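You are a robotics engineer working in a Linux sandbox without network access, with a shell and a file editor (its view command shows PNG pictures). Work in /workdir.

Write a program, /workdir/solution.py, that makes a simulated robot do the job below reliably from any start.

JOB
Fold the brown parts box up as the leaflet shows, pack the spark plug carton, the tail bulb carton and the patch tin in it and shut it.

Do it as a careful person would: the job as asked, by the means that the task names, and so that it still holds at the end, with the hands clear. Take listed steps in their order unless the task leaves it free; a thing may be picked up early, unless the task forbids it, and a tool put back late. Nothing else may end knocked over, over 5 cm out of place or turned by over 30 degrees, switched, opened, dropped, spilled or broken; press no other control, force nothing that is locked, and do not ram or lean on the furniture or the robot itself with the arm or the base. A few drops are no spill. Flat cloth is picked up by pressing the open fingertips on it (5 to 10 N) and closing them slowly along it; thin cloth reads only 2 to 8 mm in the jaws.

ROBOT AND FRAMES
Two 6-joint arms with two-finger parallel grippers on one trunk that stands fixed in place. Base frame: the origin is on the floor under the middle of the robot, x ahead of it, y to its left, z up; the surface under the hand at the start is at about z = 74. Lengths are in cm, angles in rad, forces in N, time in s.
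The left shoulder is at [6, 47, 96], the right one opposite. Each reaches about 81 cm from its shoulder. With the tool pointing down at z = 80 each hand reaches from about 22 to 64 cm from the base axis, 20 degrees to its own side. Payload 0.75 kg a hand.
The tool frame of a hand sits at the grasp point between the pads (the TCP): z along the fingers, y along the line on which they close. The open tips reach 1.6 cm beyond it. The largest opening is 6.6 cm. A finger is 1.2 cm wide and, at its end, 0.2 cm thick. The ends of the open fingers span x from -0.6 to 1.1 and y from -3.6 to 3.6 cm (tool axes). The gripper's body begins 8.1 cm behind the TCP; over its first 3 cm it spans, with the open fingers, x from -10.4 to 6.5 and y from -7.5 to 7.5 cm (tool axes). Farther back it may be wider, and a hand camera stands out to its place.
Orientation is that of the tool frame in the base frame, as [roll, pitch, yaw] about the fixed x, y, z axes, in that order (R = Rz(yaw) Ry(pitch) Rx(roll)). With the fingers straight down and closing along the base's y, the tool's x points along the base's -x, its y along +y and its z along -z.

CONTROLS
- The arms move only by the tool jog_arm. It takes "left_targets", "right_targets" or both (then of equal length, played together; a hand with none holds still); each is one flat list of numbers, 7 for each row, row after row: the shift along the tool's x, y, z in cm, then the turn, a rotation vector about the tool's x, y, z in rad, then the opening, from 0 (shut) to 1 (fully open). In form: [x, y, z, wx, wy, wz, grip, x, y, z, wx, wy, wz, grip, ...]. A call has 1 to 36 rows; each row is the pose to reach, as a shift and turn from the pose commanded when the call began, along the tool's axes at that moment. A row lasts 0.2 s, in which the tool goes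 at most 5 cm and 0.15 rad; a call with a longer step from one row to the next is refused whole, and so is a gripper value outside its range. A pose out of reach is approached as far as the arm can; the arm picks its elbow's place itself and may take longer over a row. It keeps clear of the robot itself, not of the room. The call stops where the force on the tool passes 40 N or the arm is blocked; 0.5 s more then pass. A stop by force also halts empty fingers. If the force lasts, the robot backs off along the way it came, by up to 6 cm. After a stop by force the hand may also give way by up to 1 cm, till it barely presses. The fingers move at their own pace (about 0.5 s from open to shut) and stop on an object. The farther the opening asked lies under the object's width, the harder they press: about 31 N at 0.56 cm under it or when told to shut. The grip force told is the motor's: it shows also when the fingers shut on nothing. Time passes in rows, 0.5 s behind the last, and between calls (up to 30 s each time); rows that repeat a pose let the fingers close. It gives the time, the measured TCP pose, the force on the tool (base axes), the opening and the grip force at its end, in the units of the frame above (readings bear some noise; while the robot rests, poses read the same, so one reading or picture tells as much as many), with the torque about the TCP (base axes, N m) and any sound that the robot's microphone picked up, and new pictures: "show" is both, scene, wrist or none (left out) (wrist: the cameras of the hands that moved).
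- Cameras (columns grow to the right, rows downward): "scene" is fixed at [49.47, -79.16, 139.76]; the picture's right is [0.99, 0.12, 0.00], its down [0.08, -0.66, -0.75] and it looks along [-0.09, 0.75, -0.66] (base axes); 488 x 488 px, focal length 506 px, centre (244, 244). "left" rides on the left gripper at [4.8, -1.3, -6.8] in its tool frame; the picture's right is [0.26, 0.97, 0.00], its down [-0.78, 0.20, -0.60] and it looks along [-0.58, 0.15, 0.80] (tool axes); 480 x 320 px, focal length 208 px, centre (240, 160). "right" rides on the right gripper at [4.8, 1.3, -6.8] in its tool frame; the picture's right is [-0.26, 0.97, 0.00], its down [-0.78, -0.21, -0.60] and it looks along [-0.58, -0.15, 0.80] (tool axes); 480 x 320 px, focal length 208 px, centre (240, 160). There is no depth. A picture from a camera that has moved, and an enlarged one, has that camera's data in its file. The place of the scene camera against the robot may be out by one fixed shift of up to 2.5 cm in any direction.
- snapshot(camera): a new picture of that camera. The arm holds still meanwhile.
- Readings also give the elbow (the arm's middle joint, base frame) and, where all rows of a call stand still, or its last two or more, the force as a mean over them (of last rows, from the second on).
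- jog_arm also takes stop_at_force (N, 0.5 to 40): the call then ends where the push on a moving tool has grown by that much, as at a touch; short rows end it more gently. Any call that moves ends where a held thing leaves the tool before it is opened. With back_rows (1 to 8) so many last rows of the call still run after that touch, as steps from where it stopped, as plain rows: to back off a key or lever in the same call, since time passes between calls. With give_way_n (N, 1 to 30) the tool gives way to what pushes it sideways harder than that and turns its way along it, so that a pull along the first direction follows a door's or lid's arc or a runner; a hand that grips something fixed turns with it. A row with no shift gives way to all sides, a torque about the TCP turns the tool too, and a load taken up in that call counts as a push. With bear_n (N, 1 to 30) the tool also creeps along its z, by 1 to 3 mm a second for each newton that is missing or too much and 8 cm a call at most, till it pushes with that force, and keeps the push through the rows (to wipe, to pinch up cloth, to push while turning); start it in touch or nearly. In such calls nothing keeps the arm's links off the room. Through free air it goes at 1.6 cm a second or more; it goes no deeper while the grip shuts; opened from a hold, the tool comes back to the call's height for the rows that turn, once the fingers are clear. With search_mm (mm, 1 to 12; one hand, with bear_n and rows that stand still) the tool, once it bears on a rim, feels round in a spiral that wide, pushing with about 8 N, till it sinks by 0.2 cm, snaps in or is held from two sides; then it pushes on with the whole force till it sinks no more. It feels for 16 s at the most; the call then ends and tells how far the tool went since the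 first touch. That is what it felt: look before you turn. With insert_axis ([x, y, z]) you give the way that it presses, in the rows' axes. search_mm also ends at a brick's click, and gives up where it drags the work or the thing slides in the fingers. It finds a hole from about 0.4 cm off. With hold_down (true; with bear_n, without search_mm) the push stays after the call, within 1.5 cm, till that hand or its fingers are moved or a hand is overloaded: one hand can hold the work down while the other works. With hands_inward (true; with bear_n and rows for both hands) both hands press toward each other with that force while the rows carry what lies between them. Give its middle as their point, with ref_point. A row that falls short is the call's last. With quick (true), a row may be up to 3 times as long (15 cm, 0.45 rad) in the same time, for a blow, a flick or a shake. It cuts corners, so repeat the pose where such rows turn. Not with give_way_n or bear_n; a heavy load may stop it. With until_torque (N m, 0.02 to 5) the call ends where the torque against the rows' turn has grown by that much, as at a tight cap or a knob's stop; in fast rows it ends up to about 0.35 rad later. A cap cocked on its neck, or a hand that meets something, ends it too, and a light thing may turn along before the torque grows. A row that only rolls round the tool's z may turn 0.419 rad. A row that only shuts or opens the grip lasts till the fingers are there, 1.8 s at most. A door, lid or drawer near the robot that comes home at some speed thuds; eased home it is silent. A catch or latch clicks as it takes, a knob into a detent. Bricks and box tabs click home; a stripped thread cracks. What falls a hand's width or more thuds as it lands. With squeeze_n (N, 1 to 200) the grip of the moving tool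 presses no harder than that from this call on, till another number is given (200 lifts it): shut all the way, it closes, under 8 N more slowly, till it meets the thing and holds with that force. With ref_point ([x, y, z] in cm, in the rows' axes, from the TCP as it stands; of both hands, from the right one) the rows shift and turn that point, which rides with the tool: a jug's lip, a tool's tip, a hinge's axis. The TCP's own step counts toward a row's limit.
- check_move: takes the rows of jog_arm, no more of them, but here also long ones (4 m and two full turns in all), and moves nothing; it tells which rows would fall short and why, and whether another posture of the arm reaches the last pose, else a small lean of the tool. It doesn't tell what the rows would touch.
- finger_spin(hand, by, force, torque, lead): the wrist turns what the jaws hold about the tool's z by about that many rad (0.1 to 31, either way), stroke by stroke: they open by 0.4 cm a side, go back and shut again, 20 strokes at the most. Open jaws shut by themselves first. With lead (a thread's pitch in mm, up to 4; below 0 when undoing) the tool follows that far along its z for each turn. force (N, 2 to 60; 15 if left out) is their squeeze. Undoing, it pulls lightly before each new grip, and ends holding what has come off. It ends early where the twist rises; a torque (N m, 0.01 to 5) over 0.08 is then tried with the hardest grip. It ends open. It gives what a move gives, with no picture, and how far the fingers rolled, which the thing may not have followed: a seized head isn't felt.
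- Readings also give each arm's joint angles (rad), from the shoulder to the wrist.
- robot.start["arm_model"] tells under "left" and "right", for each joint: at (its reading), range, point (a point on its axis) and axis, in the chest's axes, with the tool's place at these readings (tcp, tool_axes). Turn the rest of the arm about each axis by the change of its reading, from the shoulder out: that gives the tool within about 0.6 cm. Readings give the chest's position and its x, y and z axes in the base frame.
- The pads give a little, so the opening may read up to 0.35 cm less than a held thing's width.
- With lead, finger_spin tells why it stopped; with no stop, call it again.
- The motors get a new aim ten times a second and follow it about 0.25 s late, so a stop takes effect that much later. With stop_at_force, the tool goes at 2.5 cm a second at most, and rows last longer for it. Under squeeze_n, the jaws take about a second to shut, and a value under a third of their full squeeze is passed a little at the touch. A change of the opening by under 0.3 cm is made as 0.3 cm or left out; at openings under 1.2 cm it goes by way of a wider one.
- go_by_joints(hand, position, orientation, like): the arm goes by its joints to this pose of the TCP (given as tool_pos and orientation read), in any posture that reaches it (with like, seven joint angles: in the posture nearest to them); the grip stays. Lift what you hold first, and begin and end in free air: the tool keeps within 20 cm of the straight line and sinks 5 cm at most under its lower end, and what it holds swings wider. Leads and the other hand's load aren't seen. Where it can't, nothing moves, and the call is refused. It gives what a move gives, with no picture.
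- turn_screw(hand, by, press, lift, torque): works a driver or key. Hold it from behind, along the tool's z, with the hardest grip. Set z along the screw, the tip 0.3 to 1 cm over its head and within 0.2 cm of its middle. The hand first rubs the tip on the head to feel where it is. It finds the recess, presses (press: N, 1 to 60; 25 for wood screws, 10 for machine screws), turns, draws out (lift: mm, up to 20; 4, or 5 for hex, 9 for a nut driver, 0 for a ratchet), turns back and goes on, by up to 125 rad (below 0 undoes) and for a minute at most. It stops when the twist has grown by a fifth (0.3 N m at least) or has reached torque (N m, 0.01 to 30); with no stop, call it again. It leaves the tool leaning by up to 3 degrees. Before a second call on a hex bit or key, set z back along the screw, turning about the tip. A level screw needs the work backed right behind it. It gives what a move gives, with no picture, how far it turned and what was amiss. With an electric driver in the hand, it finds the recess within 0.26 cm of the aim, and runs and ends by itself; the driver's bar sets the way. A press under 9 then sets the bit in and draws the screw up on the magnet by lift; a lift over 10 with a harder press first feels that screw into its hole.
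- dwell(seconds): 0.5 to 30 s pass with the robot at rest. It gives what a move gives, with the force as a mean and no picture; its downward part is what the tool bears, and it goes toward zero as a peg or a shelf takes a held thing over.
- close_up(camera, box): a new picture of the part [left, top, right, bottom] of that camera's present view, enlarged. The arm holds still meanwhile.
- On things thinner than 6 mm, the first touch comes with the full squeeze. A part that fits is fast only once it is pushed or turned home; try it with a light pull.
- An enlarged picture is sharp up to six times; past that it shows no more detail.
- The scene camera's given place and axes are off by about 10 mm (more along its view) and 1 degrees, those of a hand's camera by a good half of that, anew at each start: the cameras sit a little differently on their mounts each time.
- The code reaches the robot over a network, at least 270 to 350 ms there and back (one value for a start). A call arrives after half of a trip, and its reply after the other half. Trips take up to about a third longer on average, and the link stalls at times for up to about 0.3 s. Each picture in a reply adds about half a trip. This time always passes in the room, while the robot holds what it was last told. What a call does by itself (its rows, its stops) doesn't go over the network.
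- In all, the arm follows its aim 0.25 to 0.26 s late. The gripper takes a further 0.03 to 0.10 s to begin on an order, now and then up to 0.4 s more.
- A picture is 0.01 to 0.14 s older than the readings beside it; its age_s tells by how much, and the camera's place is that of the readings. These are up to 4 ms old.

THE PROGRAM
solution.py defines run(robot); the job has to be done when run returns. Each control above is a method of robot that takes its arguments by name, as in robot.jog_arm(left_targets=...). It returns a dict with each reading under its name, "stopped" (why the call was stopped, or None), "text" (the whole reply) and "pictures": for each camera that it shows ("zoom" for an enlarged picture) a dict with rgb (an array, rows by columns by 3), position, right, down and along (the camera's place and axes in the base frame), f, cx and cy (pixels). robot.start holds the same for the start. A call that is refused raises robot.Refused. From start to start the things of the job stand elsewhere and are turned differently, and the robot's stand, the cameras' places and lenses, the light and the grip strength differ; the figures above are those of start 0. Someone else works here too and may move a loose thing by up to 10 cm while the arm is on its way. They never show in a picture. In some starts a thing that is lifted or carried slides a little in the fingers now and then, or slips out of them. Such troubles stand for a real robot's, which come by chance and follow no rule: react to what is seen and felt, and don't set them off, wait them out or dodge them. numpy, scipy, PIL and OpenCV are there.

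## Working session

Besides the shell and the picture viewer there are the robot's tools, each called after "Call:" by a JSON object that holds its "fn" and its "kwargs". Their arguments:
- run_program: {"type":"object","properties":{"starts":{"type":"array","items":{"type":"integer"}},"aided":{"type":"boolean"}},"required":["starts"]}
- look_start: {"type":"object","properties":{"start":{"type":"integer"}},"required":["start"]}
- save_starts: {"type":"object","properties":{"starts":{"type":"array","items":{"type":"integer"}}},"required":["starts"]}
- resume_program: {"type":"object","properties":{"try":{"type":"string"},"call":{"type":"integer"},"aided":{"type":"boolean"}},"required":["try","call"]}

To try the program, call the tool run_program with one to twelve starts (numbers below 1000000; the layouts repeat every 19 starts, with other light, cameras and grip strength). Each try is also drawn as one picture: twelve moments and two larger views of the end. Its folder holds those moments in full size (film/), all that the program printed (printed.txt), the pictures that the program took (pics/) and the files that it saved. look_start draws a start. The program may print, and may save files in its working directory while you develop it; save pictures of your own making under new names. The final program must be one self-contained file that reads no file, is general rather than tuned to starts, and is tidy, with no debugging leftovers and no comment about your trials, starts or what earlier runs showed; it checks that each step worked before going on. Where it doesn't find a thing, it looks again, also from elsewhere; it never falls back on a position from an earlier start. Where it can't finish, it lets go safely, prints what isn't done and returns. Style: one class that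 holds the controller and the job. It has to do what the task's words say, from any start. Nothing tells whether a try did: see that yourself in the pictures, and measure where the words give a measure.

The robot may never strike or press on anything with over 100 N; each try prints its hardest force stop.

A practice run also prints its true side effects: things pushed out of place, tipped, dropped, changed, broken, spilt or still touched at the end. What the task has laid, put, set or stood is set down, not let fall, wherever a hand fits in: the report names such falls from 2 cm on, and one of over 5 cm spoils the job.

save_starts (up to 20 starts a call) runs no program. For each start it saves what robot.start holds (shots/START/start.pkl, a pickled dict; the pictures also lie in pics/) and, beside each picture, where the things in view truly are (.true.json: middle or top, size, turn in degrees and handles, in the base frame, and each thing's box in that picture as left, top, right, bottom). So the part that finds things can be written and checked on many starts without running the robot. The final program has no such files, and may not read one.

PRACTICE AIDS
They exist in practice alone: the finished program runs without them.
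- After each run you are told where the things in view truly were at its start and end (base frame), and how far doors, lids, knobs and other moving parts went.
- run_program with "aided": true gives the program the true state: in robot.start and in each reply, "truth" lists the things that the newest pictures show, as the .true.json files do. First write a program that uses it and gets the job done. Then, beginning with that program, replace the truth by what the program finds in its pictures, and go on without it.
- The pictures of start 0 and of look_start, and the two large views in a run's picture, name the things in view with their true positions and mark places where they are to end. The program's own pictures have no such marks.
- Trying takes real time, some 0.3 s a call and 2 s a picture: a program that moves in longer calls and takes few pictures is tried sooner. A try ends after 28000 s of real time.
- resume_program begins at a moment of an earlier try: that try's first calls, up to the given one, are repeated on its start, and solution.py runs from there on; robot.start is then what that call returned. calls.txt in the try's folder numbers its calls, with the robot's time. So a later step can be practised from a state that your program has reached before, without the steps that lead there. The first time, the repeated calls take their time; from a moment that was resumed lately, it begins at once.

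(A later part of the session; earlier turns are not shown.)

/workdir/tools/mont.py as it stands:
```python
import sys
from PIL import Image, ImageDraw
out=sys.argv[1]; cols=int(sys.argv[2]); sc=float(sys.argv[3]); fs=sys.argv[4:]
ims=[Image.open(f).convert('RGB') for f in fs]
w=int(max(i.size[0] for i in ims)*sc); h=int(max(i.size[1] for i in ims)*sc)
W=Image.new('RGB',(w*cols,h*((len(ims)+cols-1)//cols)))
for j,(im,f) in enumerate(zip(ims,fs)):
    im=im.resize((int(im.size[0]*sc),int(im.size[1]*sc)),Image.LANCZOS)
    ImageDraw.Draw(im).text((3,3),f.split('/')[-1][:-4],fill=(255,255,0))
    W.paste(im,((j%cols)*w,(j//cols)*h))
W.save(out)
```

View /workdir/pics/a.png

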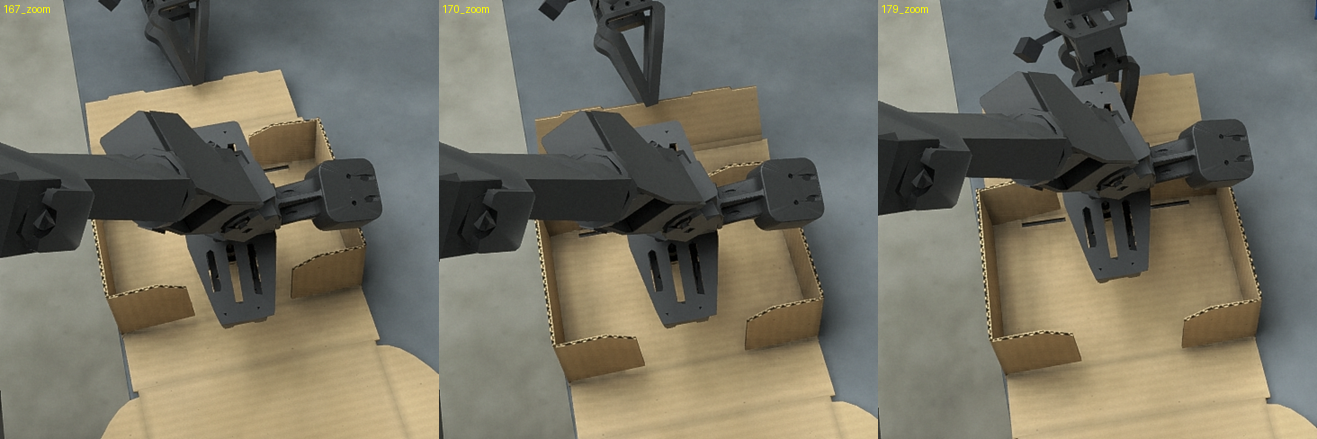

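```bash
cd /workdir; ls; ls dev tools; wc -l dev/*.py; cat dev/lib.py
```

```text
dev
pics
runs
shots
solution.py
start0
tools
dev:
e1.py
e10.py
e11.py
e12.py
e13.py
e14.py
e15.py
e16.py
e2.py
e3.py
e4.py
e5.py
e6.py
e7.py
e8.py
e9.py
flat.py
kin.py
lib.py
look.py
prim.py

tools:
fit1.py
fit2.py
fit3.py
fit4.py
fit5.py
geom.py
last.sh
mont.py
r1.py
r2.py
rect.py
t1.py
t2.py
t3.py
t4.py
t5.py
   11 dev/e1.py
   23 dev/e10.py
    8 dev/e11.py
   16 dev/e12.py
   11 dev/e13.py
   15 dev/e14.py
   25 dev/e15.py
   15 dev/e16.py
   17 dev/e2.py
   31 dev/e3.py
   17 dev/e4.py
   33 dev/e5.py
   17 dev/e6.py
   22 dev/e7.py
   17 dev/e8.py
   17 dev/e9.py
   39 dev/flat.py
   27 dev/kin.py
  220 dev/lib.py
    2 dev/look.py
   87 dev/prim.py
  670 total
import numpy as np, pickle, os, sys, re
from scipy.spatial.transform import Rotation as Rot
np.set_printoptions(precision=2,suppress=True,linewidth=200)
A=np.array
rad=np.radians; deg=np.degrees
SH={'left':A([6,47,96.]),'right':A([6,-47,96.])}
def unit(v):
    v=A(v,float); return v/np.linalg.norm(v)
def rotv(v): return Rot.from_rotvec(v).as_matrix()
def vrot(R): return Rot.from_matrix(R).as_rotvec()
ELB=A([5.95,0,30.]); FORE=30.; HAND=19.97
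QLO=A([-3.05,-1.81,0.035,-3.05,-1.83,-3.05]); QHI=A([3.05,1.22,3.1,3.05,2.2,3.05])
def Ry(a):
    c,s=np.cos(a),np.sin(a); return A([[c,0,s],[0,1,0],[-s,0,c]])
def Rz(a):
    c,s=np.cos(a),np.sin(a); return A([[c,-s,0],[s,c,0],[0,0,1.]])
def joints(h,r):
    q=A(r[h+'_joint angles'])[[0,1,3,4,5,6]]
    return q*([-1,1,1,-1,1,-1] if h=='left' else 1)
def fk(h,q,jac=False):
    R0=Rz(q[0]); S=SH[h]; R1=R0@Ry(q[1]); E=S+R1@ELB
    R2=R1@Ry(q[2]); W=E+R2[:,2]*FORE
    R3=R2@Rz(q[3]); R4=R3@Ry(q[4]); R=R4@Rz(q[5]); P=W+R[:,2]*HAND
    if not jac: return P,R
    ax=A([[0,0,1.],R0[:,1],R0[:,1],R2[:,2],R3[:,1],R[:,2]]); pt=A([S,S,E,W,W,W])
    return P,R,np.vstack([np.cross(ax,P-pt).T,ax.T])
def ik(h,P,R,near=None):
    W=P-R[:,2]*HAND-SH[h]; q0=np.arctan2(W[1],W[0]); r=np.hypot(W[0],W[1]); d=np.hypot(r,W[2]); U=np.linalg.norm(ELB); off=np.arctan2(ELB[0],ELB[2])
    c=(d*d-U*U-FORE*FORE)/(2*U*FORE)
    if abs(c)>1: return None
    b=np.arccos(c); q1=np.arctan2(r,W[2])-np.arctan2(FORE*np.sin(b),U+FORE*np.cos(b))-off; q2=b+off
    M=(Rz(q0)@Ry(q1+q2)).T@R
    q4=np.arccos(np.clip(M[2,2],-1,1)); q3=np.arctan2(M[1,2],M[0,2]); q5=np.arctan2(M[2,1],-M[2,0])
    w=lambda a:(a+np.pi)%(2*np.pi)-np.pi
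    c=[A([q0,q1,q2,q3,q4,q5]),A([q0,q1,q2,w(q3+np.pi),-q4,w(q5+np.pi)])]
    if near is None: return c[0]
    return min(c,key=lambda q:np.abs(q-near).sum())
def tool_R(az,tilt,spin=0):
    """tool leaning by tilt (deg) toward azimuth az; spin 0: bracket on top, fingers close across"""
    return Rz(rad(az))@Ry(-rad(tilt))@np.diag([-1.,1,-1])@Rz(rad(spin))
def frame(z,y):
    z=unit(z); y=A(y,float); y=unit(y-z*(y@z)); return np.stack([np.cross(y,z),y,z],1)
KP=A([43,215,215,78,37,10.4]); TIP=A([.35,0,1.65])
def weight(h,q):
    R0=Rz(q[0]); R1=R0@Ry(q[1]); R2=R1@Ry(q[2]); R3=R2@Rz(q[3]); E=R1@ELB; W=E+R2[:,2]*30; G=W+(R3@Ry(q[4]))[:,2]*8
    out=lambda p:p@R0[:,0]
    return 0.0981*A([0,.48*out(E)+.85*out(E+R2[:,2]*15)+.95*out(G),.85*out(R2[:,2]*15)+.95*out(G-E),-.95*np.cross(R2[:,2],G-W)[2],-.95*np.cross(R3[:,1],G-W)[2],0])
def sag(g): return g*A([0,2.6,2.0,5,3,0])/1000
def fric(g): return (A([1.3,1,3,1.5,3,1])+A([0,1.65,1,0,0,0])*np.abs(g))/1000
PARTS=['right side','left side','right front ear','left front ear','right back ear','left back ear','front wall','wall top','inner wall','back wall','lid','right lid wing','left lid wing','lid flap']
SHORT=['Rs','Ls','Rfe','Lfe','Rbe','Lbe','fw','top','in','bw','lid','Rw','Lw','flap']
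OFFS={11:{'left':[1.97,-.22,-.39,-4.64,1.66,3.61],'right':[-1.4,.86,-1.45,1.56,2.98,-3.36]},9:{'left':[.32,.52,-.9,-.02,1.63,3.38],'right':[-.37,-1.06,1.99,2.85,-3.67,-.78]}}
class Dev:
    full=1
    def __init__(s,robot,start=11):
        s.robot=robot; s.r=robot.start; s.n=0; s.scene=robot.start['pictures'].get('scene') or pickle.load(open(f'/workdir/shots/{start}/start.pkl','rb'))['pictures']['scene']
        s.off={h:rad(OFFS[start][h]) for h in SH}
        s.cmd={h:fk(h,joints(h,s.r)-sag(weight(h,joints(h,s.r)))) for h in SH}; s.grip={h:1.0 for h in SH}
        s.aim={h:s.read(h) for h in SH}; s.dirn={h:np.zeros(6) for h in SH}; s.bias={h:np.zeros(6) for h in SH}; s.trim={h:np.zeros(6) for h in SH}
        s.F={h:np.zeros(3) for h in SH}; s.qlast={h:s.q(h) for h in SH}; s.loc={h:TIP for h in SH}; s.truth={}; s.note(s.r); s.fix()
    def note(s,r):
        if 'left_tool_pos' in r: s.r=r
        s.seen={}
        for x in r.get('truth') or []: s.seen[x['name'].replace('brown parts ','').replace('box ','')]=x
        s.truth.update(s.seen)
        if r.get('stopped'): print('STOPPED',r['stopped'])
        for l in r['text'].split('\n'):
            if 'sound' in l or 'click' in l or 'heard' in l or 'short' in l: print('NOTE',l)
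        return r
    def call(s,name,**k):
        s.n+=1
        r=s.note(getattr(s.robot,name)(**k))
        if name in('jog_arm','dwell'):
            with open('joints.txt','a') as f:
                for h in SH:
                    if name=='dwell' or h+'_targets' in k:
                        q=joints(h,r); qc=ik(h,*s.cmd[h],q); qa=ik(h,*s.aim[h],q)
                        if qc is not None and qa is not None: print(s.n,h[0],'q',q,'D',((qc-q)*1000).round(),'E',((q+s.off[h]-qa)*1000).round(),'dir',s.dirn[h].round(1),'t',s.trim[h]*[1,1,1,100,100,100],'e',s.read(h)[0]-s.aim[h][0],'F',A(r[h+'_force']).round(),file=f)
        return r
    def q(s,h):
        q=joints(h,s.r); q1=ik(h,A(s.r[h+'_tool_pos']),Rot.from_euler('xyz',s.r[h+'_orientation']).as_matrix(),q)
        return q+s.off[h]
    def read(s,h): return fk(h,s.q(h))
    def command(s,h,q,f):
        P,R,J=fk(h,q,True); g=weight(h,q)
        Jt=J[:3]+np.cross(J[3:].T,R@s.loc[h]).T
        dq=Jt.T@(f*[s.full,s.full,1])/100/KP; dq[0]=Jt[:,0]@f/100/KP[0]
        q1=q+dq
        s.dirn[h]=np.clip(s.dirn[h]+(q1-s.qlast[h])/0.002,-1,1); s.qlast[h]=q1
        P,R=fk(h,q1-s.off[h]+s.dirn[h]*fric(g-dq*KP)-sag(g)); return P+s.trim[h][:3],rotv(s.trim[h][3:])@R
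    def rows(s,h,way,step,turn):
        p,R=s.aim[h]; g=s.grip[h]; F=s.F[h]; out=[]; warn=None; q=s.q(h); qq=ik(h,p,R,q); q=q if qq is None else qq
        for w in way:
            w=tuple(w)+(None,)*4
            p1=A(w[0],float) if w[0] is not None else p; R1=w[1] if w[1] is not None else R; g1=w[2] if w[2] is not None else g
            F1=A(w[3],float) if w[3] is not None else F
            v=vrot(R.T@R1); n=max(1,int(np.ceil(max(np.linalg.norm(p1-p)/min(step,2.5),np.linalg.norm(v)/turn,(np.linalg.norm(F1)-np.linalg.norm(F))/3))))
            for i in range(1,n+1):
                pp,RR=p+(p1-p)*i/n,R@rotv(v*i/n); q1=ik(h,pp,RR,q)
                if q1 is None or (q1<QLO).any() or (q1>QHI).any(): raise RuntimeError(f'UNREACH {h} {pp} {q1}')
                else:
                    if np.abs(q1-q).max()>.35 or abs(q1[4])<.25 or q1[1]>1.12: warn=q1
                    q=q1; pp,RR=s.command(h,q,F+(F1-F)*i/n)
                out.append((pp,RR,g1))
            p,R,g,F=p1,R1,g1,F1
        s.aim[h]=(p,R); s.F[h]=F
        if warn is not None: print('WARN',h,warn)
        return out
    def send(s,rows,rest=1,show='none',**kw):
        n=max(map(len,rows.values()))+rest
        todo=[{h:rows[h][min(i,len(rows[h])-1)] for h in rows} for i in range(n)]
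        while todo:
            gap=max(max(np.linalg.norm(todo[0][h][0]-s.cmd[h][0])/4.5,np.linalg.norm(vrot(s.cmd[h][1].T@todo[0][h][1]))/.14) for h in rows); m=int(gap)+1
            todo[:0]=[{h:(s.cmd[h][0]+(t[0]-s.cmd[h][0])*i/m,s.cmd[h][1]@rotv(vrot(s.cmd[h][1].T@t[1])*i/m),s.grip[h]) for h,t in todo[0].items()} for i in range(1,m)]
            now,todo=todo[:36],todo[36:]; a={}
            for h in rows:
                p,R=s.cmd[h]; f=[]
                for t in now: p1,R1,g=t[h]; f+=list(R.T@(p1-p))+list(vrot(R.T@R1))+[g]
                a[h+'_targets']=[float(x) for x in f]; s.cmd[h]=(p1,R1); s.grip[h]=g
            s.call('jog_arm',show='none' if todo else show,**a,**kw)
            why=s.r['stopped']
            if why:
                for h in rows: q=joints(h,s.r); P,R=fk(h,q-sag(weight(h,q))); s.cmd[h]=(P+s.trim[h][:3],rotv(s.trim[h][3:])@R)
                if 'held thing' not in why: break
                i=int(re.search(r'row (\d+)',why).group(1)); todo[:0]=now[i-1:]
        return s.r
    def go(s,left=None,right=None,step=3.0,turn=0.11,**kw):
        return s.send({h:s.rows(h,w,step,turn) for h,w in (('left',left),('right',right)) if w},**kw)
    def settle(s,*hs,tol=.15,n=2):
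        for k in range(n):
            rows={}
            for h in hs:
                p,R=s.read(h); pa,Ra=s.aim[h]; e=np.r_[pa-p,vrot(Ra@R.T)]
                if np.linalg.norm(e[:3])<tol and np.linalg.norm(e[3:])<.012: continue
                s.trim[h]+=e*[.75,.75,.75,.5,.5,.5]; qm=s.q(h); q=ik(h,pa,Ra,qm); s.qlast[h]=q-(q-qm)*.75
                rows[h]=[(*s.command(h,q,np.zeros(3)),s.grip[h])]
            if not rows: break
            s.send(rows,rest=1)
    def tip(s,h,way,loc=None,**kw):
        """way of (point in box frame, R, grip, force in box frame) for the tool point loc"""
        if loc is not None: s.loc[h]=A(loc,float)
        R=s.aim[h][1]; out=[]
        for w in way:
            w=tuple(w)+(None,)*3
            R=w[1] if w[1] is not None else R
            out.append((s.B(*w[0])-R@s.loc[h],R,w[2],s.bR@A(w[3],float) if w[3] is not None else None))
        if kw.pop('dry',False): return out
        return s.go(**{h:out},**kw)
    def at(s,h):
        p,R=s.read(h); return s.toB(p+R@s.loc[h])
    def rep(s,h,tag=''):
        p,R=s.read(h); pc,Rc=s.aim[h]
        print(s.n,tag,h[0],s.at(h),'err',s.bR.T@(p-pc),'F',(s.bR.T@A(s.r.get(h+'_mean force',s.r[h+'_force']))).round(0).astype(int),s.ang())
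    def zoom(s,p=None,h=18):
        c=s.scene; p=s.B(0,0,3) if p is None else p
        d=A(p)-c['position']; z=d@c['along']
        u=c['cx']+c['f']*(d@c['right'])/z; v=c['cy']+c['f']*(d@c['down'])/z; h=h*c['f']/z
        u=np.clip(u,h,488-h); v=np.clip(v,h,488-h)
        return s.call('close_up',camera='scene',box=[int(u-h),int(v-h),int(u+h),int(v+h)])
    hide=()
    def ang(s):
        b=s.seen.get('box'); t=' '.join(f"{k}={s.seen[n]['now']:.0f}" for k,n in zip(SHORT,PARTS) if k not in s.hide and n in s.seen and abs(s.seen[n]['now'])>0.5)
        if b:
            c=s.toB(b['centre']); t+=f" box({c[0]:.1f},{c[1]:.1f},{c[2]:.1f}) y{b['yaw']:.0f} t{b['tilt']}"
        return t
    def fix(s):
        b=s.truth['box']; s.bc=A([b['centre'][0],b['centre'][1],74.0]); s.bR=Rz(rad(b['yaw']))
    def B(s,x,y,z=0): return s.bc+s.bR@A([x,y,z],float)
    def toB(s,p): return s.bR.T@(A(p)-s.bc)
    def jog(s,h,dqs,grip=None,**kw):
        """raw joint steps added to the command"""
        q=ik(h,*s.cmd[h],s.q(h)); rows=[]
        if grip is not None: s.grip[h]=grip
        for dq in dqs: q=q+A(dq)/1000; rows.append((*fk(h,q),s.grip[h]))
        return s.send({h:rows},**kw)
    def waist(s,h):
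        """tangential force (N) from the waist's deflection"""
        q=joints(h,s.r); qc=ik(h,*s.cmd[h],q); P=fk(h,q)[0]-SH[h]
        return (qc[0]-q[0]-s.bias[h][0]*-1)*KP[0]/np.hypot(*P[:2])*100
    def resync(s,up=4):
        """after a resume: lift both hands and tie the commanded pose to the readings"""
        a={}
        for h in SH:
            R=Rot.from_euler('xyz',s.r[h+'_orientation']).as_matrix(); s.grip[h]=round(min(1,max(0,s.r[h+'_width']/6.59)),2)
            a[h+'_targets']=[float(x) for k in(1,2,3,3) for x in [*(R.T@A([0,0,up*k/3])),0,0,0,s.grip[h]]]
        s.call('jog_arm',**a)
        for h in SH:
            q=joints(h,s.r); g=weight(h,q); s.dirn[h]=A([0,-1,0,0,0,0.])
            s.cmd[h]=fk(h,q-sag(g)+s.dirn[h]*fric(g)); s.aim[h]=s.read(h); s.qlast[h]=s.q(h); s.F[h]=np.zeros(3)
    def pad(s,n,e,tilt,spin=10,lean=0,w=6.6):
        """tool that pushes along n (box frame) with the pad of its rear finger, pointing down and toward e; returns R and the finger's low corner"""
        n=s.bR@unit(n); e=s.bR@unit(e); U=A([0,0,1.])
        z=e*np.sin(rad(tilt))-U*np.cos(rad(tilt)); up=e*np.cos(rad(tilt))+U*np.sin(rad(tilt))
        L=rotv(np.cross(n,U)*rad(lean)); m=n*np.cos(rad(spin))+up*np.sin(rad(spin)); x=-(up*np.cos(rad(spin))-n*np.sin(rad(spin)))
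        R=L@np.stack([x,np.cross(z,x),z],1)
        return R,A([.85,-np.sign(R[:,1]@n)*w/2,1.65])
    def rep2(s,tag=''):
        print(s.n,tag,'L',s.at('left'),'%.1f'%s.waist('left'),'R',s.at('right'),'%.1f'%s.waist('right'),s.ang())
    def two(s,l,r,**k):
        return s.go(left=s.tip('left',l,dry=True) if l else None,right=s.tip('right',r,dry=True) if r else None,**k)
    def save(s,name):
        pickle.dump({k:v for k,v in s.__dict__.items() if k!='robot'},open(name+'.pkl','wb')); print('saved',name,'at call',s.n)
    def load(s,f):
        s.__dict__.update(pickle.load(open(f,'rb')))
    def jaw(s,n,e,tilt,roll=0,sgn=None):
        """tool closing along n (box frame), leaning so that it points down and toward e; roll raises the finger on the +n side"""
        n=s.bR@unit(n); e=s.bR@unit(e); U=A([0,0,1.])
        z=e*np.sin(rad(tilt))-U*np.cos(rad(tilt)); x=-(e*np.cos(rad(tilt))+U*np.sin(rad(tilt)))
        R=np.stack([x,np.cross(z,x),z],1)
        return rotv(np.cross(n,U)*rad(roll))@R,np.sign(R[:,1]@n)
    def travel(s,h,w,loc=None,**kw):
        """by the joints to this way point (box frame)"""
        p,R,g,_=s.tip(h,[w],loc=loc,dry=True)[0]; q0=ik(h,*s.aim[h],s.q(h)); q1=ik(h,p,R,A([0,0,1,0,.5,0.]))
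        if q1 is None: raise RuntimeError(f'UNREACH {h} {p}')
        qs=[fk(h,q0+(q1-q0)*t) for t in np.linspace(0,1,41)]
        n=int(max(sum(np.linalg.norm(b[0]-a[0]) for a,b in zip(qs,qs[1:]))/2.3,sum(np.linalg.norm(vrot(a[1].T@b[1])) for a,b in zip(qs,qs[1:]))/.12))+1
        ws=[]
        for t in np.linspace(0,1,n+1)[1:]:
            P,Q=fk(h,q0+(q1-q0)*t); P[2]=max(P[2],s.aim[h][0][2]*(1-t)+p[2]*t); ws.append((P,Q,g))
        return s.go(**{h:ws},turn=.14,**kw)
```

```bash
cd /workdir; cat dev/prim.py; echo ------; cat dev/e15.py; echo -----; cat dev/e16.py
```

```text
U=A([0,0,1.]); N=None
class Pinch:
    """one hand pivoting about a fingertip, in the plane square to a crease"""
    def __init__(s,d,h,hinge,n,e,tilt):
        s.d,s.h,s.hinge,s.n,s.e=d,h,A(hinge,float),A(n,float),e; s.tilt=tilt if callable(tilt) else (lambda r:tilt); s.sg=d.jaw(n,e,10)[1]; s.side=-1
    def way(s,u,z,roll,w,P=0,grip=None):
        d=s.d; t=s.tilt(roll); R,_=d.jaw(s.n,s.e,t,roll); d.loc[s.h]=A([.85 if t>0 else -.15,s.side*s.sg*w/2,1.65])
        return (d.B(*(s.hinge+s.n*u+U*z))-R@d.loc[s.h],R,min(1,w/6.6) if grip is None else grip,A([0,0,-P]))
    def go(s,*ws,tag=None,**k):
        s.d.go(**{s.h:[s.way(*w) for w in ws]},**k)
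        if tag is not None: s.rep(tag)
    def share(s):
        r=s.d.r; h=s.h; t=A(r[h+'_ft_torque'])@(s.d.bR@np.cross(s.n,U))*100
        return .5+t/max(r[h+'_force'][2],5)/max(r[h+'_width'],3)
    def rep(s,tag):
        d,h=s.d,s.h; p,R=d.read(h); w=d.r[h+'_width']; f=lambda k:d.toB(p+R@[.85,k*s.sg*w/2,1.65])-s.hinge
        g=lambda v:'(%.2f %.2f %.2f)'%(v@s.n,v@unit(s.e),v[2])
        print(d.n,tag,'in',g(f(-1)),'out',g(f(1)),'w',w,'sh %.1f'%s.share(),'F',A(d.r[h+'_force']).round().astype(int),d.ang())
def peel(k,r,P=16,top=38,hold=0,S=6):
    d,h=k.d,k.h; w=min(6.6,r+1.7); m=r+.4-w/2
    k.side=0; ro=-deg(.3/w)
    p,R,g,_=k.way(m,8,ro,w); d.travel(h,(d.toB(p+R@d.loc[h]),R,g)); k.go((m,1.2,ro,w)); d.settle(h)
    k.go((m,.15,ro,w),(m,.15,ro,w,P),step=.5,rest=2,tag='pressed')
    for i in range(3):
        if k.share()>.15: break
        ro-=.8; k.go((m,.15,ro,w,P),rest=2,tag='seat')
    for i in range(4):
        if k.share()<.6: break
        ro+=.5; k.go((m,.15,ro,w,P),rest=2,tag='seat')
    w-=.7; k.go((m+.1,.15,ro,w,P),rest=3,squeeze_n=15,tag='shut')
    k.side=-1; p,R=d.read(h); u=(d.toB(p+R@[.85,-k.sg*d.r[h+'_width']/2,1.65])-k.hinge)@k.n
    k.go((u,.3,0,w-.3,P),turn=.02,tag='peel')
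    w=d.r[h+'_width']; k.go((u+.1,.3,8,w,P,(w-.9)/6.6),turn=.05,tag='peel',squeeze_n=S)
    for ro in np.linspace(8,top,4)[1:]:
        k.go((u+.1,.3,ro,d.r[h+'_width']-.1,P*(1-.2*ro/48),(w-.9)/6.6),turn=.05,tag='peel')
    if hold: d.call('dwell',seconds=hold); k.rep('held')
    k.go((u,.3,top,6.6,3),(u,.3,top,6.6,3),(u,.3,0,6.6,3),tag='open'); d.fix()
def arc(r,a,roll,w,dd=1.4):
    c,s=np.cos(rad(a)),np.sin(rad(a)); b=rad(roll-6.5)
    return (r*c+.15*s+dd*np.sin(b),.15+r*s-.15*c-dd*np.cos(b),roll,w,0,0)
def capture(k,r):
    k.side=1
    k.go((r+.4,.1,-10,6.6,2),(r+.1,.1,-10,5.6,2),(r,.1,-10,4.8,2),rest=2,tag='again',squeeze_n=12)
    k.go((r-.1,.1,-10,3.7,0,0),rest=3,tag='wedge')
    k.go(arc(r,30,-8,2.4),step=.4,tag='lift')
    k.go(arc(r,50,-4,1.3),step=.4,tag='lift',squeeze_n=20)
    k.go(arc(r,80,0,.3),step=.4,rest=2,tag='captured')
    if k.d.r[k.h+'_width']<.15: raise RuntimeError('missed')
def over(k,r,final,hold):
    d=k.d; k.side=0; at=lambda a:(-(r-1.5)*np.sin(rad(a)),.15+(r-1.5)*np.cos(rad(a)),a,0,0,0)
    k.go(*[at(a) for a in np.linspace(0,final,7)],turn=.07,rest=2,tag='over')
    if hold: d.call('dwell',seconds=hold); k.rep('held')
    k.go(*[at(a) for a in np.linspace(final,0,5)[1:]],turn=.1,tag='back')
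def crease(d,h,hinge,n,e,r,tilt,final=60,hold=30,top=38):
    k=Pinch(d,h,hinge,n,e,tilt); peel(k,r,top=top); capture(k,r); over(k,r,final,hold)
    return k
def slide(d,h,x,y,yaw):
    """carry the held blank over the table to this pose"""
    d.fix(); p,R=d.aim[h]; bR=Rz(rad(yaw)); T=bR@d.bR.T
    d.go(**{h:[(A([x,y,74.])+T@(p-d.bc),T@R)]},step=1,turn=.05); d.settle(h); d.fix(); print('slid',d.bc,d.ang())
def letgo(d,h,w=2.5,up=5):
    d.go(**{h:[(N,N,w/6.6)]},rest=2); p,R=d.aim[h]; d.go(**{h:[(p-R[:,2]*up,)]}); d.rep(h,'off')
PARK={'right':(26,-38,100),'left':(26,38,100)}
def grab_side(d,h,sx,Y,tilt):
    sy=-1 if h=='left' else 1
    R,sg=d.jaw((sx,0,0),(0,-sy,0),tilt)
    d.tip(h,[((sx*10.2,Y,10),R,4/6.6),((sx*10.2,Y,3.2),R)],loc=TIP); d.settle(h)
    d.go(**{h:[(N,N,0)]},rest=3,squeeze_n=20); print('grabbed',d.r[h+'_width'],d.ang())
def hold(d,h,X,Y,tilt,P=10,z=.3,R=None,loc=(.85,0,1.65)):
    p=d.B(X,Y,z); az=deg(np.arctan2(*(p-SH[h])[1::-1])); R=tool_R(az,tilt) if R is None else R
    d.travel(h,((X,Y,z+8),R,0),loc=loc); d.tip(h,[((X,Y,z+1),R)]); d.tip(h,[((X,Y,z),R),((X,Y,z),R,0,(0,0,-P))],step=.5,rest=2); d.rep(h,'hold')
def park(d,h):
    d.travel(h,(d.toB(A(PARK[h])-U*1.65),tool_R(0,0),1),loc=TIP)
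def unhold(d,h,up=10):
    p,R=d.aim[h]; d.go(**{h:[(p,R,N,(0,0,0)),(p+U*up,)]})
def ear(d,h,sx,sy,top=155,hold=0,z=3.0,rr=3.6):
    u=lambda a:A([-sx*np.sin(rad(a)),sy*np.cos(rad(a)),0])
    def tool(a,sg): x=d.bR@u(a)*sg; return np.stack([x,np.cross(-U,x),-U],1)
    out=d.B(sx*9,sy*7)-SH[h]; sg=-np.sign(d.bR@u(80)@out)
    def way(a,w=0,dx=0,zz=z): return (A([sx*(9.75+dx),sy*7.3,zz])+rr*u(a),tool(a,sg),w/6.6)
    d.travel(h,way(0,3.5,.4,8),loc=TIP); d.tip(h,[way(0,3.5,.4)]); d.settle(h)
    d.tip(h,[way(0,0,.4)],rest=2,squeeze_n=12); d.rep(h,'grip w%.2f'%d.r[h+'_width'])
    d.tip(h,[way(a,zz=z+.2*np.sin(rad(a))) for a in range(0,91,15)],turn=.14); d.rep(h,'90')
    d.tip(h,[way(a,zz=z+.2*np.sin(rad(a))) for a in np.linspace(105,top,4)],turn=.14,rest=2); d.rep(h,'top w%.2f'%d.r[h+'_width'])
    if hold: d.call('dwell',seconds=hold)
    d.tip(h,[way(a,zz=z+.2) for a in np.linspace(top-15,95,4)],turn=.14); d.rep(h,'back')
    d.tip(h,[way(95,3),way(95,3),way(95,3,0,9)]); d.rep(h,'up')
------
def run(robot):
    d=Dev(robot); d.load('/workdir/runs/051_start11/ears.pkl'); d.fix(); d.hide=('Rbe','Lbe')
    k=Pinch(d,'left',(-.2,-13.3,0),(0,-1,0),(-1,0,0),8); r=5.05
    peel(k,r,top=40,hold=5,S=4)
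    k.hinge=A([-.2,-7.65,0]); k.side=1
    k.go((11.5,3,-5,6.6),(12.5,2,-45,3.5),tag='out'); d.fix()
    R,_=d.jaw((0,1,0),(-1,0,0),5,-30)
    hold(d,'right',0,1,0,P=12,R=R,loc=TIP); d.fix(); d.settle('left'); d.save('peeled')
    ro=-48; pol=lambda a,r,w:(r*np.cos(rad(a)),.15+r*np.sin(rad(a)),ro,w)
    k.go((11.5,.25,ro,3.5),(9.6,.3,ro,3.5),step=.7,tag='under'); d.zoom()
    k.go(*[pol(a,9.3,3.5) for a in(10,20,30)],step=1,tag='30')
    k.go(*[pol(a,9.1,3.5) for a in(40,50,60,70,80,90,97)],step=1,tag='up'); d.zoom()
    k.go(*[pol(a,9.1,3.5) for a in(80,65,50,40)],(13,5,ro,3.5),tag='off'); d.fix(); d.save('free')
    k.side=-1; w=5.5
    k.go((8.5,6.5,ro,w),tag='out'); d.settle('left')
    k.go(*[pol(a,9,w) for a in(50,60,70,80,90,100)],step=1,tag='100')
    def two(T,L): v=A(L)-T; return (*T,deg(np.arctan2(v[1],v[0])),np.hypot(*v))
    k.go(two((-2.85,8.1),(.6,4.1)),step=.7,tag='45')
    k.go(two((-3.7,6.75),(.5,3.6)),step=.7,turn=.07,tag='70')
    k.go(two((-3.9,5.45),(.5,3.3)),step=.7,turn=.07,tag='90'); d.zoom()
    k.go(two((-3.5,3.8),(.5,2.8)),step=.7,turn=.07,tag='120')
    k.go(two((-2.6,2.75),(.5,2.5)),step=.7,turn=.07,tag='145'); d.zoom()
    k.side=0
    k.go((-.33,2.1,0,1,0,0),rest=4,squeeze_n=200,tag='pinch'); d.zoom()
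    letgo(d,'left',3,6); d.zoom(); d.save('front')
-----
def run(robot):
    d=Dev(robot); d.load('/workdir/runs/048_start11/free.pkl'); d.fix(); d.hide=('Rbe','Lbe')
    k=Pinch(d,'left',(-.2,-7.65,0),(0,-1,0),(-1,0,0),8); k.side=-1; ro=-50; w=5.5
    k.go((9,13,-10,w),(7.5,7,ro,w),tag='out'); d.settle('left')
    pol=lambda a,r=8.7:(r*np.cos(rad(a)),r*np.sin(rad(a)),ro,w)
    k.go(pol(50),pol(60),pol(70),pol(80),step=1,tag='80')
    k.go(pol(90),pol(100),(-2.9,8,ro,w),step=1,tag='in')
    k.side=1
    k.go((.3,3.4,ro,w),step=1,tag='up'); d.zoom()
    k.go((.3,3.3,-35,4.6),step=1,turn=.07,tag='35')
    k.go((.3,3.2,-20,4),step=1,turn=.07,tag='20'); d.zoom()
    k.go((.3,2.5,0,3),step=1,turn=.07,tag='0'); d.zoom(); d.save('rolled')
    k.side=0
    k.go((-.33,2.2,0,1,0,0),rest=4,squeeze_n=200,tag='pinch'); d.zoom()
    letgo(d,'left',3,6); d.zoom(); d.save('front')
```

View /workdir/start0/pics/000_scene.png

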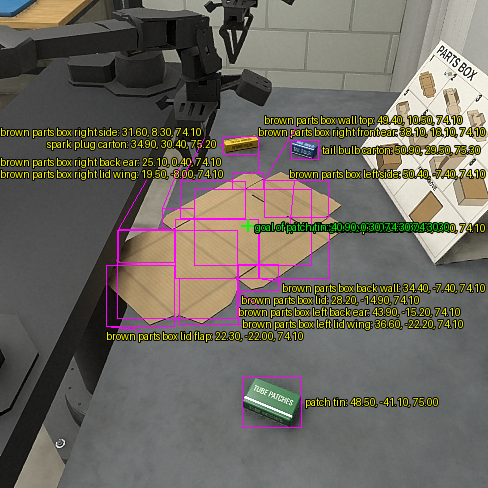

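```bash
cd /workdir; cat tools/last.sh; cat dev/e11.py dev/e14.py dev/flat.py; cat runs/052_start11/printed.txt; ls runs/052_start11; ls pics | head -50; nproc; free -g
```

```text
#!/bin/bash
# montage of the newest run's zoom pictures, and the head of its prints
r=$(ls -d /workdir/runs/* | tail -1); echo $r
n=$(wc -c < $r/printed.txt); if [ $n -gt 2900 ]; then head -c $((n-2800)) $r/printed.txt; fi
f=$(ls $r/pics/*zoom.png 2>/dev/null); [ -n "$f" ] && python3 /workdir/tools/mont.py /workdir/pics/a.png ${1:-3} ${2:-0.9} $f
def run(robot):
    d=Dev(robot)
    d.go(right=[(PARK['right'],)])
    crease(d,'left',(9.65,-3,0),(1,0,0),(0,1,0),5.07,lambda r:np.interp(r,[0,40],[10,30]))
    slide(d,'left',41,13,180); letgo(d,'left'); d.fix()
    d.go(left=[(d.B(-10,-5,14),)])
    crease(d,'left',(-9.65,-3,0),(-1,0,0),(0,1,0),5.07,lambda r:np.interp(r,[-10,0,40],[28,22,3])); letgo(d,'left')
    d.save('sides')
def run(robot):
    d=Dev(robot); d.load('/workdir/runs/043_start11/sides.pkl'); d.fix()
    for sx,tilt in ((-1,lambda r:np.interp(r,[0,40,60],[22,3,3])),(1,lambda r:np.interp(r,[0,40],[10,30]))):
        k=Pinch(d,'left',(9.65*sx,-3,0),(sx,0,0),(0,1,0),tilt); k.side=0
        k.go((.6,9,0,4),(.6,3.6,0,4)); d.settle('left'); k.go((.6,3.6,0,0),rest=3,squeeze_n=20,tag='grab')
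        over(k,5.07,60,30)
        if sx>0: slide(d,'left',37,0,180)
        letgo(d,'left'); d.fix()
    d.save('sides')
    hold(d,'right',0,20,8); d.fix()
    ear(d,'left',1,-1,top=152,hold=4); d.fix(); ear(d,'left',-1,-1,top=152,hold=4); d.fix()
    unhold(d,'right'); hold(d,'left',0,-15,15); d.fix()
    ear(d,'right',1,1,top=152,hold=4); d.fix(); ear(d,'right',-1,1,top=152,hold=4)
    park(d,'right'); unhold(d,'left',8); d.fix()
    d.save('ears')
import cv2
from scipy.optimize import least_squares
HALF=[(0,31.45),(7.57,31.45),(8.68,27.2),(9.23,27.15),(9.25,26.4),(13.47,24.8),(13.47,18.2),(12.7,16.5),(11.8,14.95),(10.6,13.85),(9.27,13.35),(9.27,12.8),(9.62,12.75),(9.62,7.3),(9.96,7.3),(9.96,13.15),(13.52,13.15),(14.52,11.2),(14.52,7.3),(14.72,7.3),(14.72,-7.4),(14.5,-7.4),(14.5,-11.3),(13.5,-13.35),(9.94,-13.35),(9.94,-7.5),(9.72,-7.5),(9.72,-12.9),(9.33,-12.9),(8.98,-18.35),(7,-18.35),(6.8,-18.68),(3.75,-18.68),(3.58,-18.35),(0,-18.35)]
SLOT=[(3.47,-6.8),(7.1,-6.8),(7.1,-7.22),(3.47,-7.22),(3.47,-6.8)][::-1]
def flat_samples(ds=.5):
    P=[];N=[];I=[]
    for k,poly in enumerate((HALF,SLOT)):
        for i,(a,b) in enumerate(zip(poly[:-1],poly[1:])):
            a,b=A(a,float),A(b,float); L=np.linalg.norm(b-a)
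            if L<.9: continue
            t=(b-a)/L; n=A([-t[1],t[0]])
            for u in np.linspace(.3,L-.3,max(2,int(L/ds))):
                for m in(1,-1): P.append([*((a+t*u)*[m,1]),.3]); N.append([*(n*[m,1]),0]); I.append(k*100+i)
    return A(P),A(N),A(I)
def cam_of(p): return A(p['position'],float),Rot.from_matrix(np.stack([p['right'],p['down'],p['along']],1)).as_matrix()
def project(p,C,R,X):
    Y=(X-C)@R; return Y[...,:2]/np.maximum(Y[...,2:],.5)*p['f']+[p['cx']-.5,p['cy']-.5],Y[...,2]
def sample(im,uv): return cv2.remap(im,uv[...,0].astype('f4'),uv[...,1].astype('f4'),cv2.INTER_LINEAR)
def fit_flat(p,C,R,radii=(30,20,12,6,4,3),prior=(2.,.1),shrink=None):
    """C,R: camera in box frame"""
    rgb=p['rgb'].astype('f4'); f=rgb[...,0]-rgb[...,2]; f=np.clip(f,0,np.percentile(f[f>30],30) if (f>30).any() else 50); top=f.max()
    dark=cv2.dilate(cv2.morphologyEx((rgb.max(2)<55).astype('u1'),cv2.MORPH_OPEN,np.ones((7,7))),np.ones((9,9))).astype('f4')
    P,N,I=flat_samples(); H,W=f.shape; x=np.zeros(6); C0,R0=C,R
    pose=lambda x:(C0+x[:3],rotv(x[3:])@R0)
    for r in radii:
        C,R=pose(x); uv,z=project(p,C,R,P); T=np.cross(N,[0,0,1.]); t=project(p,C,R,P+T*.05)[0]-uv; t/=np.linalg.norm(t,axis=1)[:,None]+1e-9
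        n=np.c_[-t[:,1],t[:,0]]; n*=np.sign(((project(p,C,R,P+N*.05)[0]-uv)*n).sum(1))[:,None]
        s=np.arange(-r-1,r+1.01,.5); S=uv[:,None]+n[:,None]*s[:,None]; v=sample(f,S); g=v[:,:-4]-v[:,4:]
        k=(g*np.exp(-.5*(s[2:-2]/r)**2)).argmax(1); i=np.arange(len(k)); kk=np.clip(k[:,None]+np.arange(-2,3),0,g.shape[1]-1); w=np.maximum(g[i[:,None],kk],0)**2+1e-6
        off=(w*s[2:-2][kk]).sum(1)/w.sum(1); e=uv+n*off[:,None]
        ok=(z>3)&(g[i,k]>.3*top)&(e[:,0]>3)&(e[:,0]<W-4)&(e[:,1]>3)&(e[:,1]<H-4)&(sample(dark,e[None])[0]<.1)
        if r>8: ok&=~np.isin(I,[12,14,24,26])&(I<100)
        def res(x):
            d=((project(p,*pose(x),P[ok])[0]-e[ok])*n[ok]).sum(1)
            return np.r_[d/(r/6),x[:3]/prior[0],x[3:]/prior[1]]
        sol=least_squares(res,x,loss='cauchy'); x=sol.x
    C,R=pose(x); d=sol.fun[:-6]*r/6
    cov=np.linalg.inv(sol.jac.T@sol.jac)
    return C,R,dict(d=d,ok=ok,I=I[ok],e=e[ok],cov=cov,P=P[ok],N=N[ok],n=n[ok])
119 pressed in (-1.03 -0.05 0.36) out (5.52 0.08 0.08) w 6.56 sh 0.9 F [ 2 -3 18] Rs=84 Ls=87 Rfe=88 Lfe=88 box(0.0,0.0,0.2) y-179 t0
120 seat in (-1.05 -0.08 0.34) out (5.55 -0.10 0.11) w 6.6 sh -0.1 F [-1  2 18] Rs=84 Ls=87 Rfe=88 Lfe=88 box(0.0,0.0,0.2) y-179 t0
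121 shut in (-0.96 -0.12 0.30) out (5.16 -0.16 0.06) w 6.12 sh 0.1 F [ 2 -3 17] Rs=84 Ls=87 Rfe=88 Lfe=88 box(-0.0,-0.1,0.2) y-179 t0
122 peel in (-0.88 -0.11 0.30) out (5.10 -0.15 0.34) w 5.98 sh -0.2 F [ 0  1 16] Rs=84 Ls=87 Rfe=88 Lfe=88 top=2 in=2 box(-0.0,-0.1,0.2) y-179 t0
123 peel in (-0.83 -0.19 0.29) out (5.06 -0.23 1.12) w 5.95 sh -0.2 F [-2  0 16] Rs=84 Ls=87 Rfe=88 Lfe=88 top=6 in=6 box(-0.0,-0.1,0.2) y-179 t0
124 peel in (-0.86 -0.19 0.31) out (4.71 -0.20 2.17) w 5.88 sh 0.0 F [-4  5 20] Rs=84 Ls=87 Rfe=88 Lfe=88 top=13 in=12 box(-0.0,-0.1,0.2) y-179 t0
125 peel in (-0.87 -0.24 0.33) out (4.19 -0.23 3.14) w 5.78 sh 0.1 F [-6  7 22] Rs=84 Ls=87 Rfe=88 Lfe=88 top=22 in=14 box(-0.0,-0.1,0.2) y-179 t0
126 peel in (-0.99 -0.12 0.39) out (3.40 -0.07 4.00) w 5.68 sh 0.3 F [-9  9 23] Rs=84 Ls=87 Rfe=88 Lfe=88 top=33 in=15 box(0.0,0.0,0.2) y-179 t0
127 held in (-0.99 -0.07 0.35) out (3.39 -0.01 3.97) w 5.68 sh 0.3 F [-7  9 23] Rs=84 Ls=87 Rfe=88 Lfe=88 top=33 in=15 box(0.0,0.1,0.1) y-179 t0
128 open in (-1.04 0.06 0.33) out (5.56 0.02 0.32) w 6.6 sh 0.4 F [ 3 -3  1] Rs=83 Ls=87 Rfe=88 Lfe=88 top=14 in=-1 box(0.0,0.2,0.2) y-179 t0
WARN left [-0.55  0.42  2.19 -1.41  0.4   0.69]
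129 out in (9.94 0.03 4.57) out (12.52 0.02 2.00) w 3.64 sh 1.1 F [2 0 1] Rs=83 Ls=87 Rfe=88 Lfe=88 top=14 in=-1 box(-0.0,-0.1,0.2) y-179 t0
132 hold r [0.14 0.95 0.2 ] err [ 0.12 -0.05 -0.1 ] F [-3 -4 12] Rs=83 Ls=87 Rfe=88 Lfe=88 top=14 in=-1 box(0.0,0.1,0.1) y-179 t0
saved peeled at call 132
STOPPED stopped in row 7 (left hand): the force on the tool passed its limit at 40 N (the readings are from after the stop); the commanded pose is now the measured one
133 under in (8.94 0.60 2.93) out (11.34 0.45 0.25) w 3.6 sh 0.9 F [0 0 1] Rs=83 Ls=87 Rfe=88 Lfe=88 top=14 in=-1 box(0.1,-0.0,0.1) y-179 t0
135 30 in (5.96 -0.19 7.02) out (8.44 -0.21 4.31) w 3.67 sh 0.3 F [ 0  1 -4] Rs=83 Ls=87 Rfe=88 Lfe=88 fw=14 top=23 in=5 box(0.0,0.0,0.2) y-179 t0
136 up in (-3.16 0.16 11.43) out (-0.70 0.16 8.75) w 3.64 sh 0.3 F [-1  3  1] Rs=83 Ls=87 Rfe=88 Lfe=88 fw=50 top=25 in=6 box(-0.1,4.9,0.2) y179 t0
138 off in (10.76 -0.07 7.42) out (13.21 -0.07 4.73) w 3.64 sh 0.7 F [ 2 -1 -2] Rs=83 Ls=87 Rfe=88 Lfe=88 fw=22 top=16 in=1 box(-0.0,5.1,0.2) y179 t0
saved free at call 138
139 out in (8.61 -0.20 6.28) out (12.33 -0.19 2.17) w 5.54 sh 0.3 F [-1  1  1] Rs=83 Ls=87 Rfe=88 Lfe=88 fw=22 top=16 in=1 box(0.0,0.0,0.2) y179 t0
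141 100 in (-1.27 0.24 8.79) out (2.47 0.22 4.71) w 5.54 sh 0.6 F [-1  3  1] Rs=83 Ls=87 Rfe=88 Lfe=88 fw=31 top=16 in=1 box(-0.1,3.8,0.1) y179 t0
142 45 in (-2.30 0.65 7.85) out (1.17 0.64 3.89) w 5.27 sh 1.1 F [-2  4  1] Rs=83 Ls=87 Rfe=88 Lfe=88 fw=35 top=17 in=1 box(-0.1,3.8,0.1) y178 t0
143 70 in (-3.01 1.00 6.74) out (1.18 0.90 3.60) w 5.24 sh -0.3 F [-1  5  2] Rs=83 Ls=87 Rfe=88 Lfe=88 fw=33 top=17 in=1 box(-0.2,3.9,0.2) y178 t0
144 90 in (-2.42 2.22 5.70) out (1.94 2.07 3.57) w 4.86 sh -2.1 F [-1 11  6] Rs=83 Ls=87 Rfe=88 Lfe=88 fw=31 top=17 in=1 box(-0.5,4.3,0.1) y177 t0
146 120 in (-1.68 3.00 4.62) out (2.24 2.82 3.62) w 4.05 sh -2.3 F [-3 18 13] Rs=83 Ls=87 Rfe=88 Lfe=88 fw=31 top=18 in=2 box(-0.7,4.6,0.2) y176 t0
NOTE left hand out of reach, approached as far as the arm can: row 2 (row 2: the arm would meet the other arm; short by 0.4 cm and 0.087 rad)
147 145 in (-1.41 2.83 4.33) out (1.63 2.71 3.59) w 3.13 sh -3.4 F [ 0 12  9] Rs=83 Ls=87 Rfe=88 Lfe=88 fw=33 top=20 in=3 box(-0.7,4.6,0.2) y176 t0
149 pinch in (-0.23 2.66 4.39) out (-0.03 2.65 4.35) w 0.2 sh -5.0 F [-3 13 15] Rs=83 Ls=87 Rfe=88 Lfe=88 fw=38 top=28 in=11 box(-1.0,4.6,0.1) y178 t0
NOTE left hand out of reach, approached as far as the arm can: row 1 (row 1: the arm would meet the other arm; short by 2.8 cm and 0.017 rad)
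152 off l [-2.93 -7.85  4.33] err [-3.51 -0.84 -3.72] F [-2 -8 12] Rs=83 Ls=87 Rfe=88 Lfe=88 fw=36 top=20 in=4 box(-1.0,4.6,0.2) y178 t0
saved front at call 153
calls.txt
film
film.png
free.pkl
front.pkl
joints.txt
peeled.pkl
pics
printed.txt
solution.py
a.png
all0.png
all12.png
b.png
t1.pkl
2
               total        used        free      shared  buff/cache   available
Mem:               3           0           3           0           0           3
Swap:              0           0           0
```

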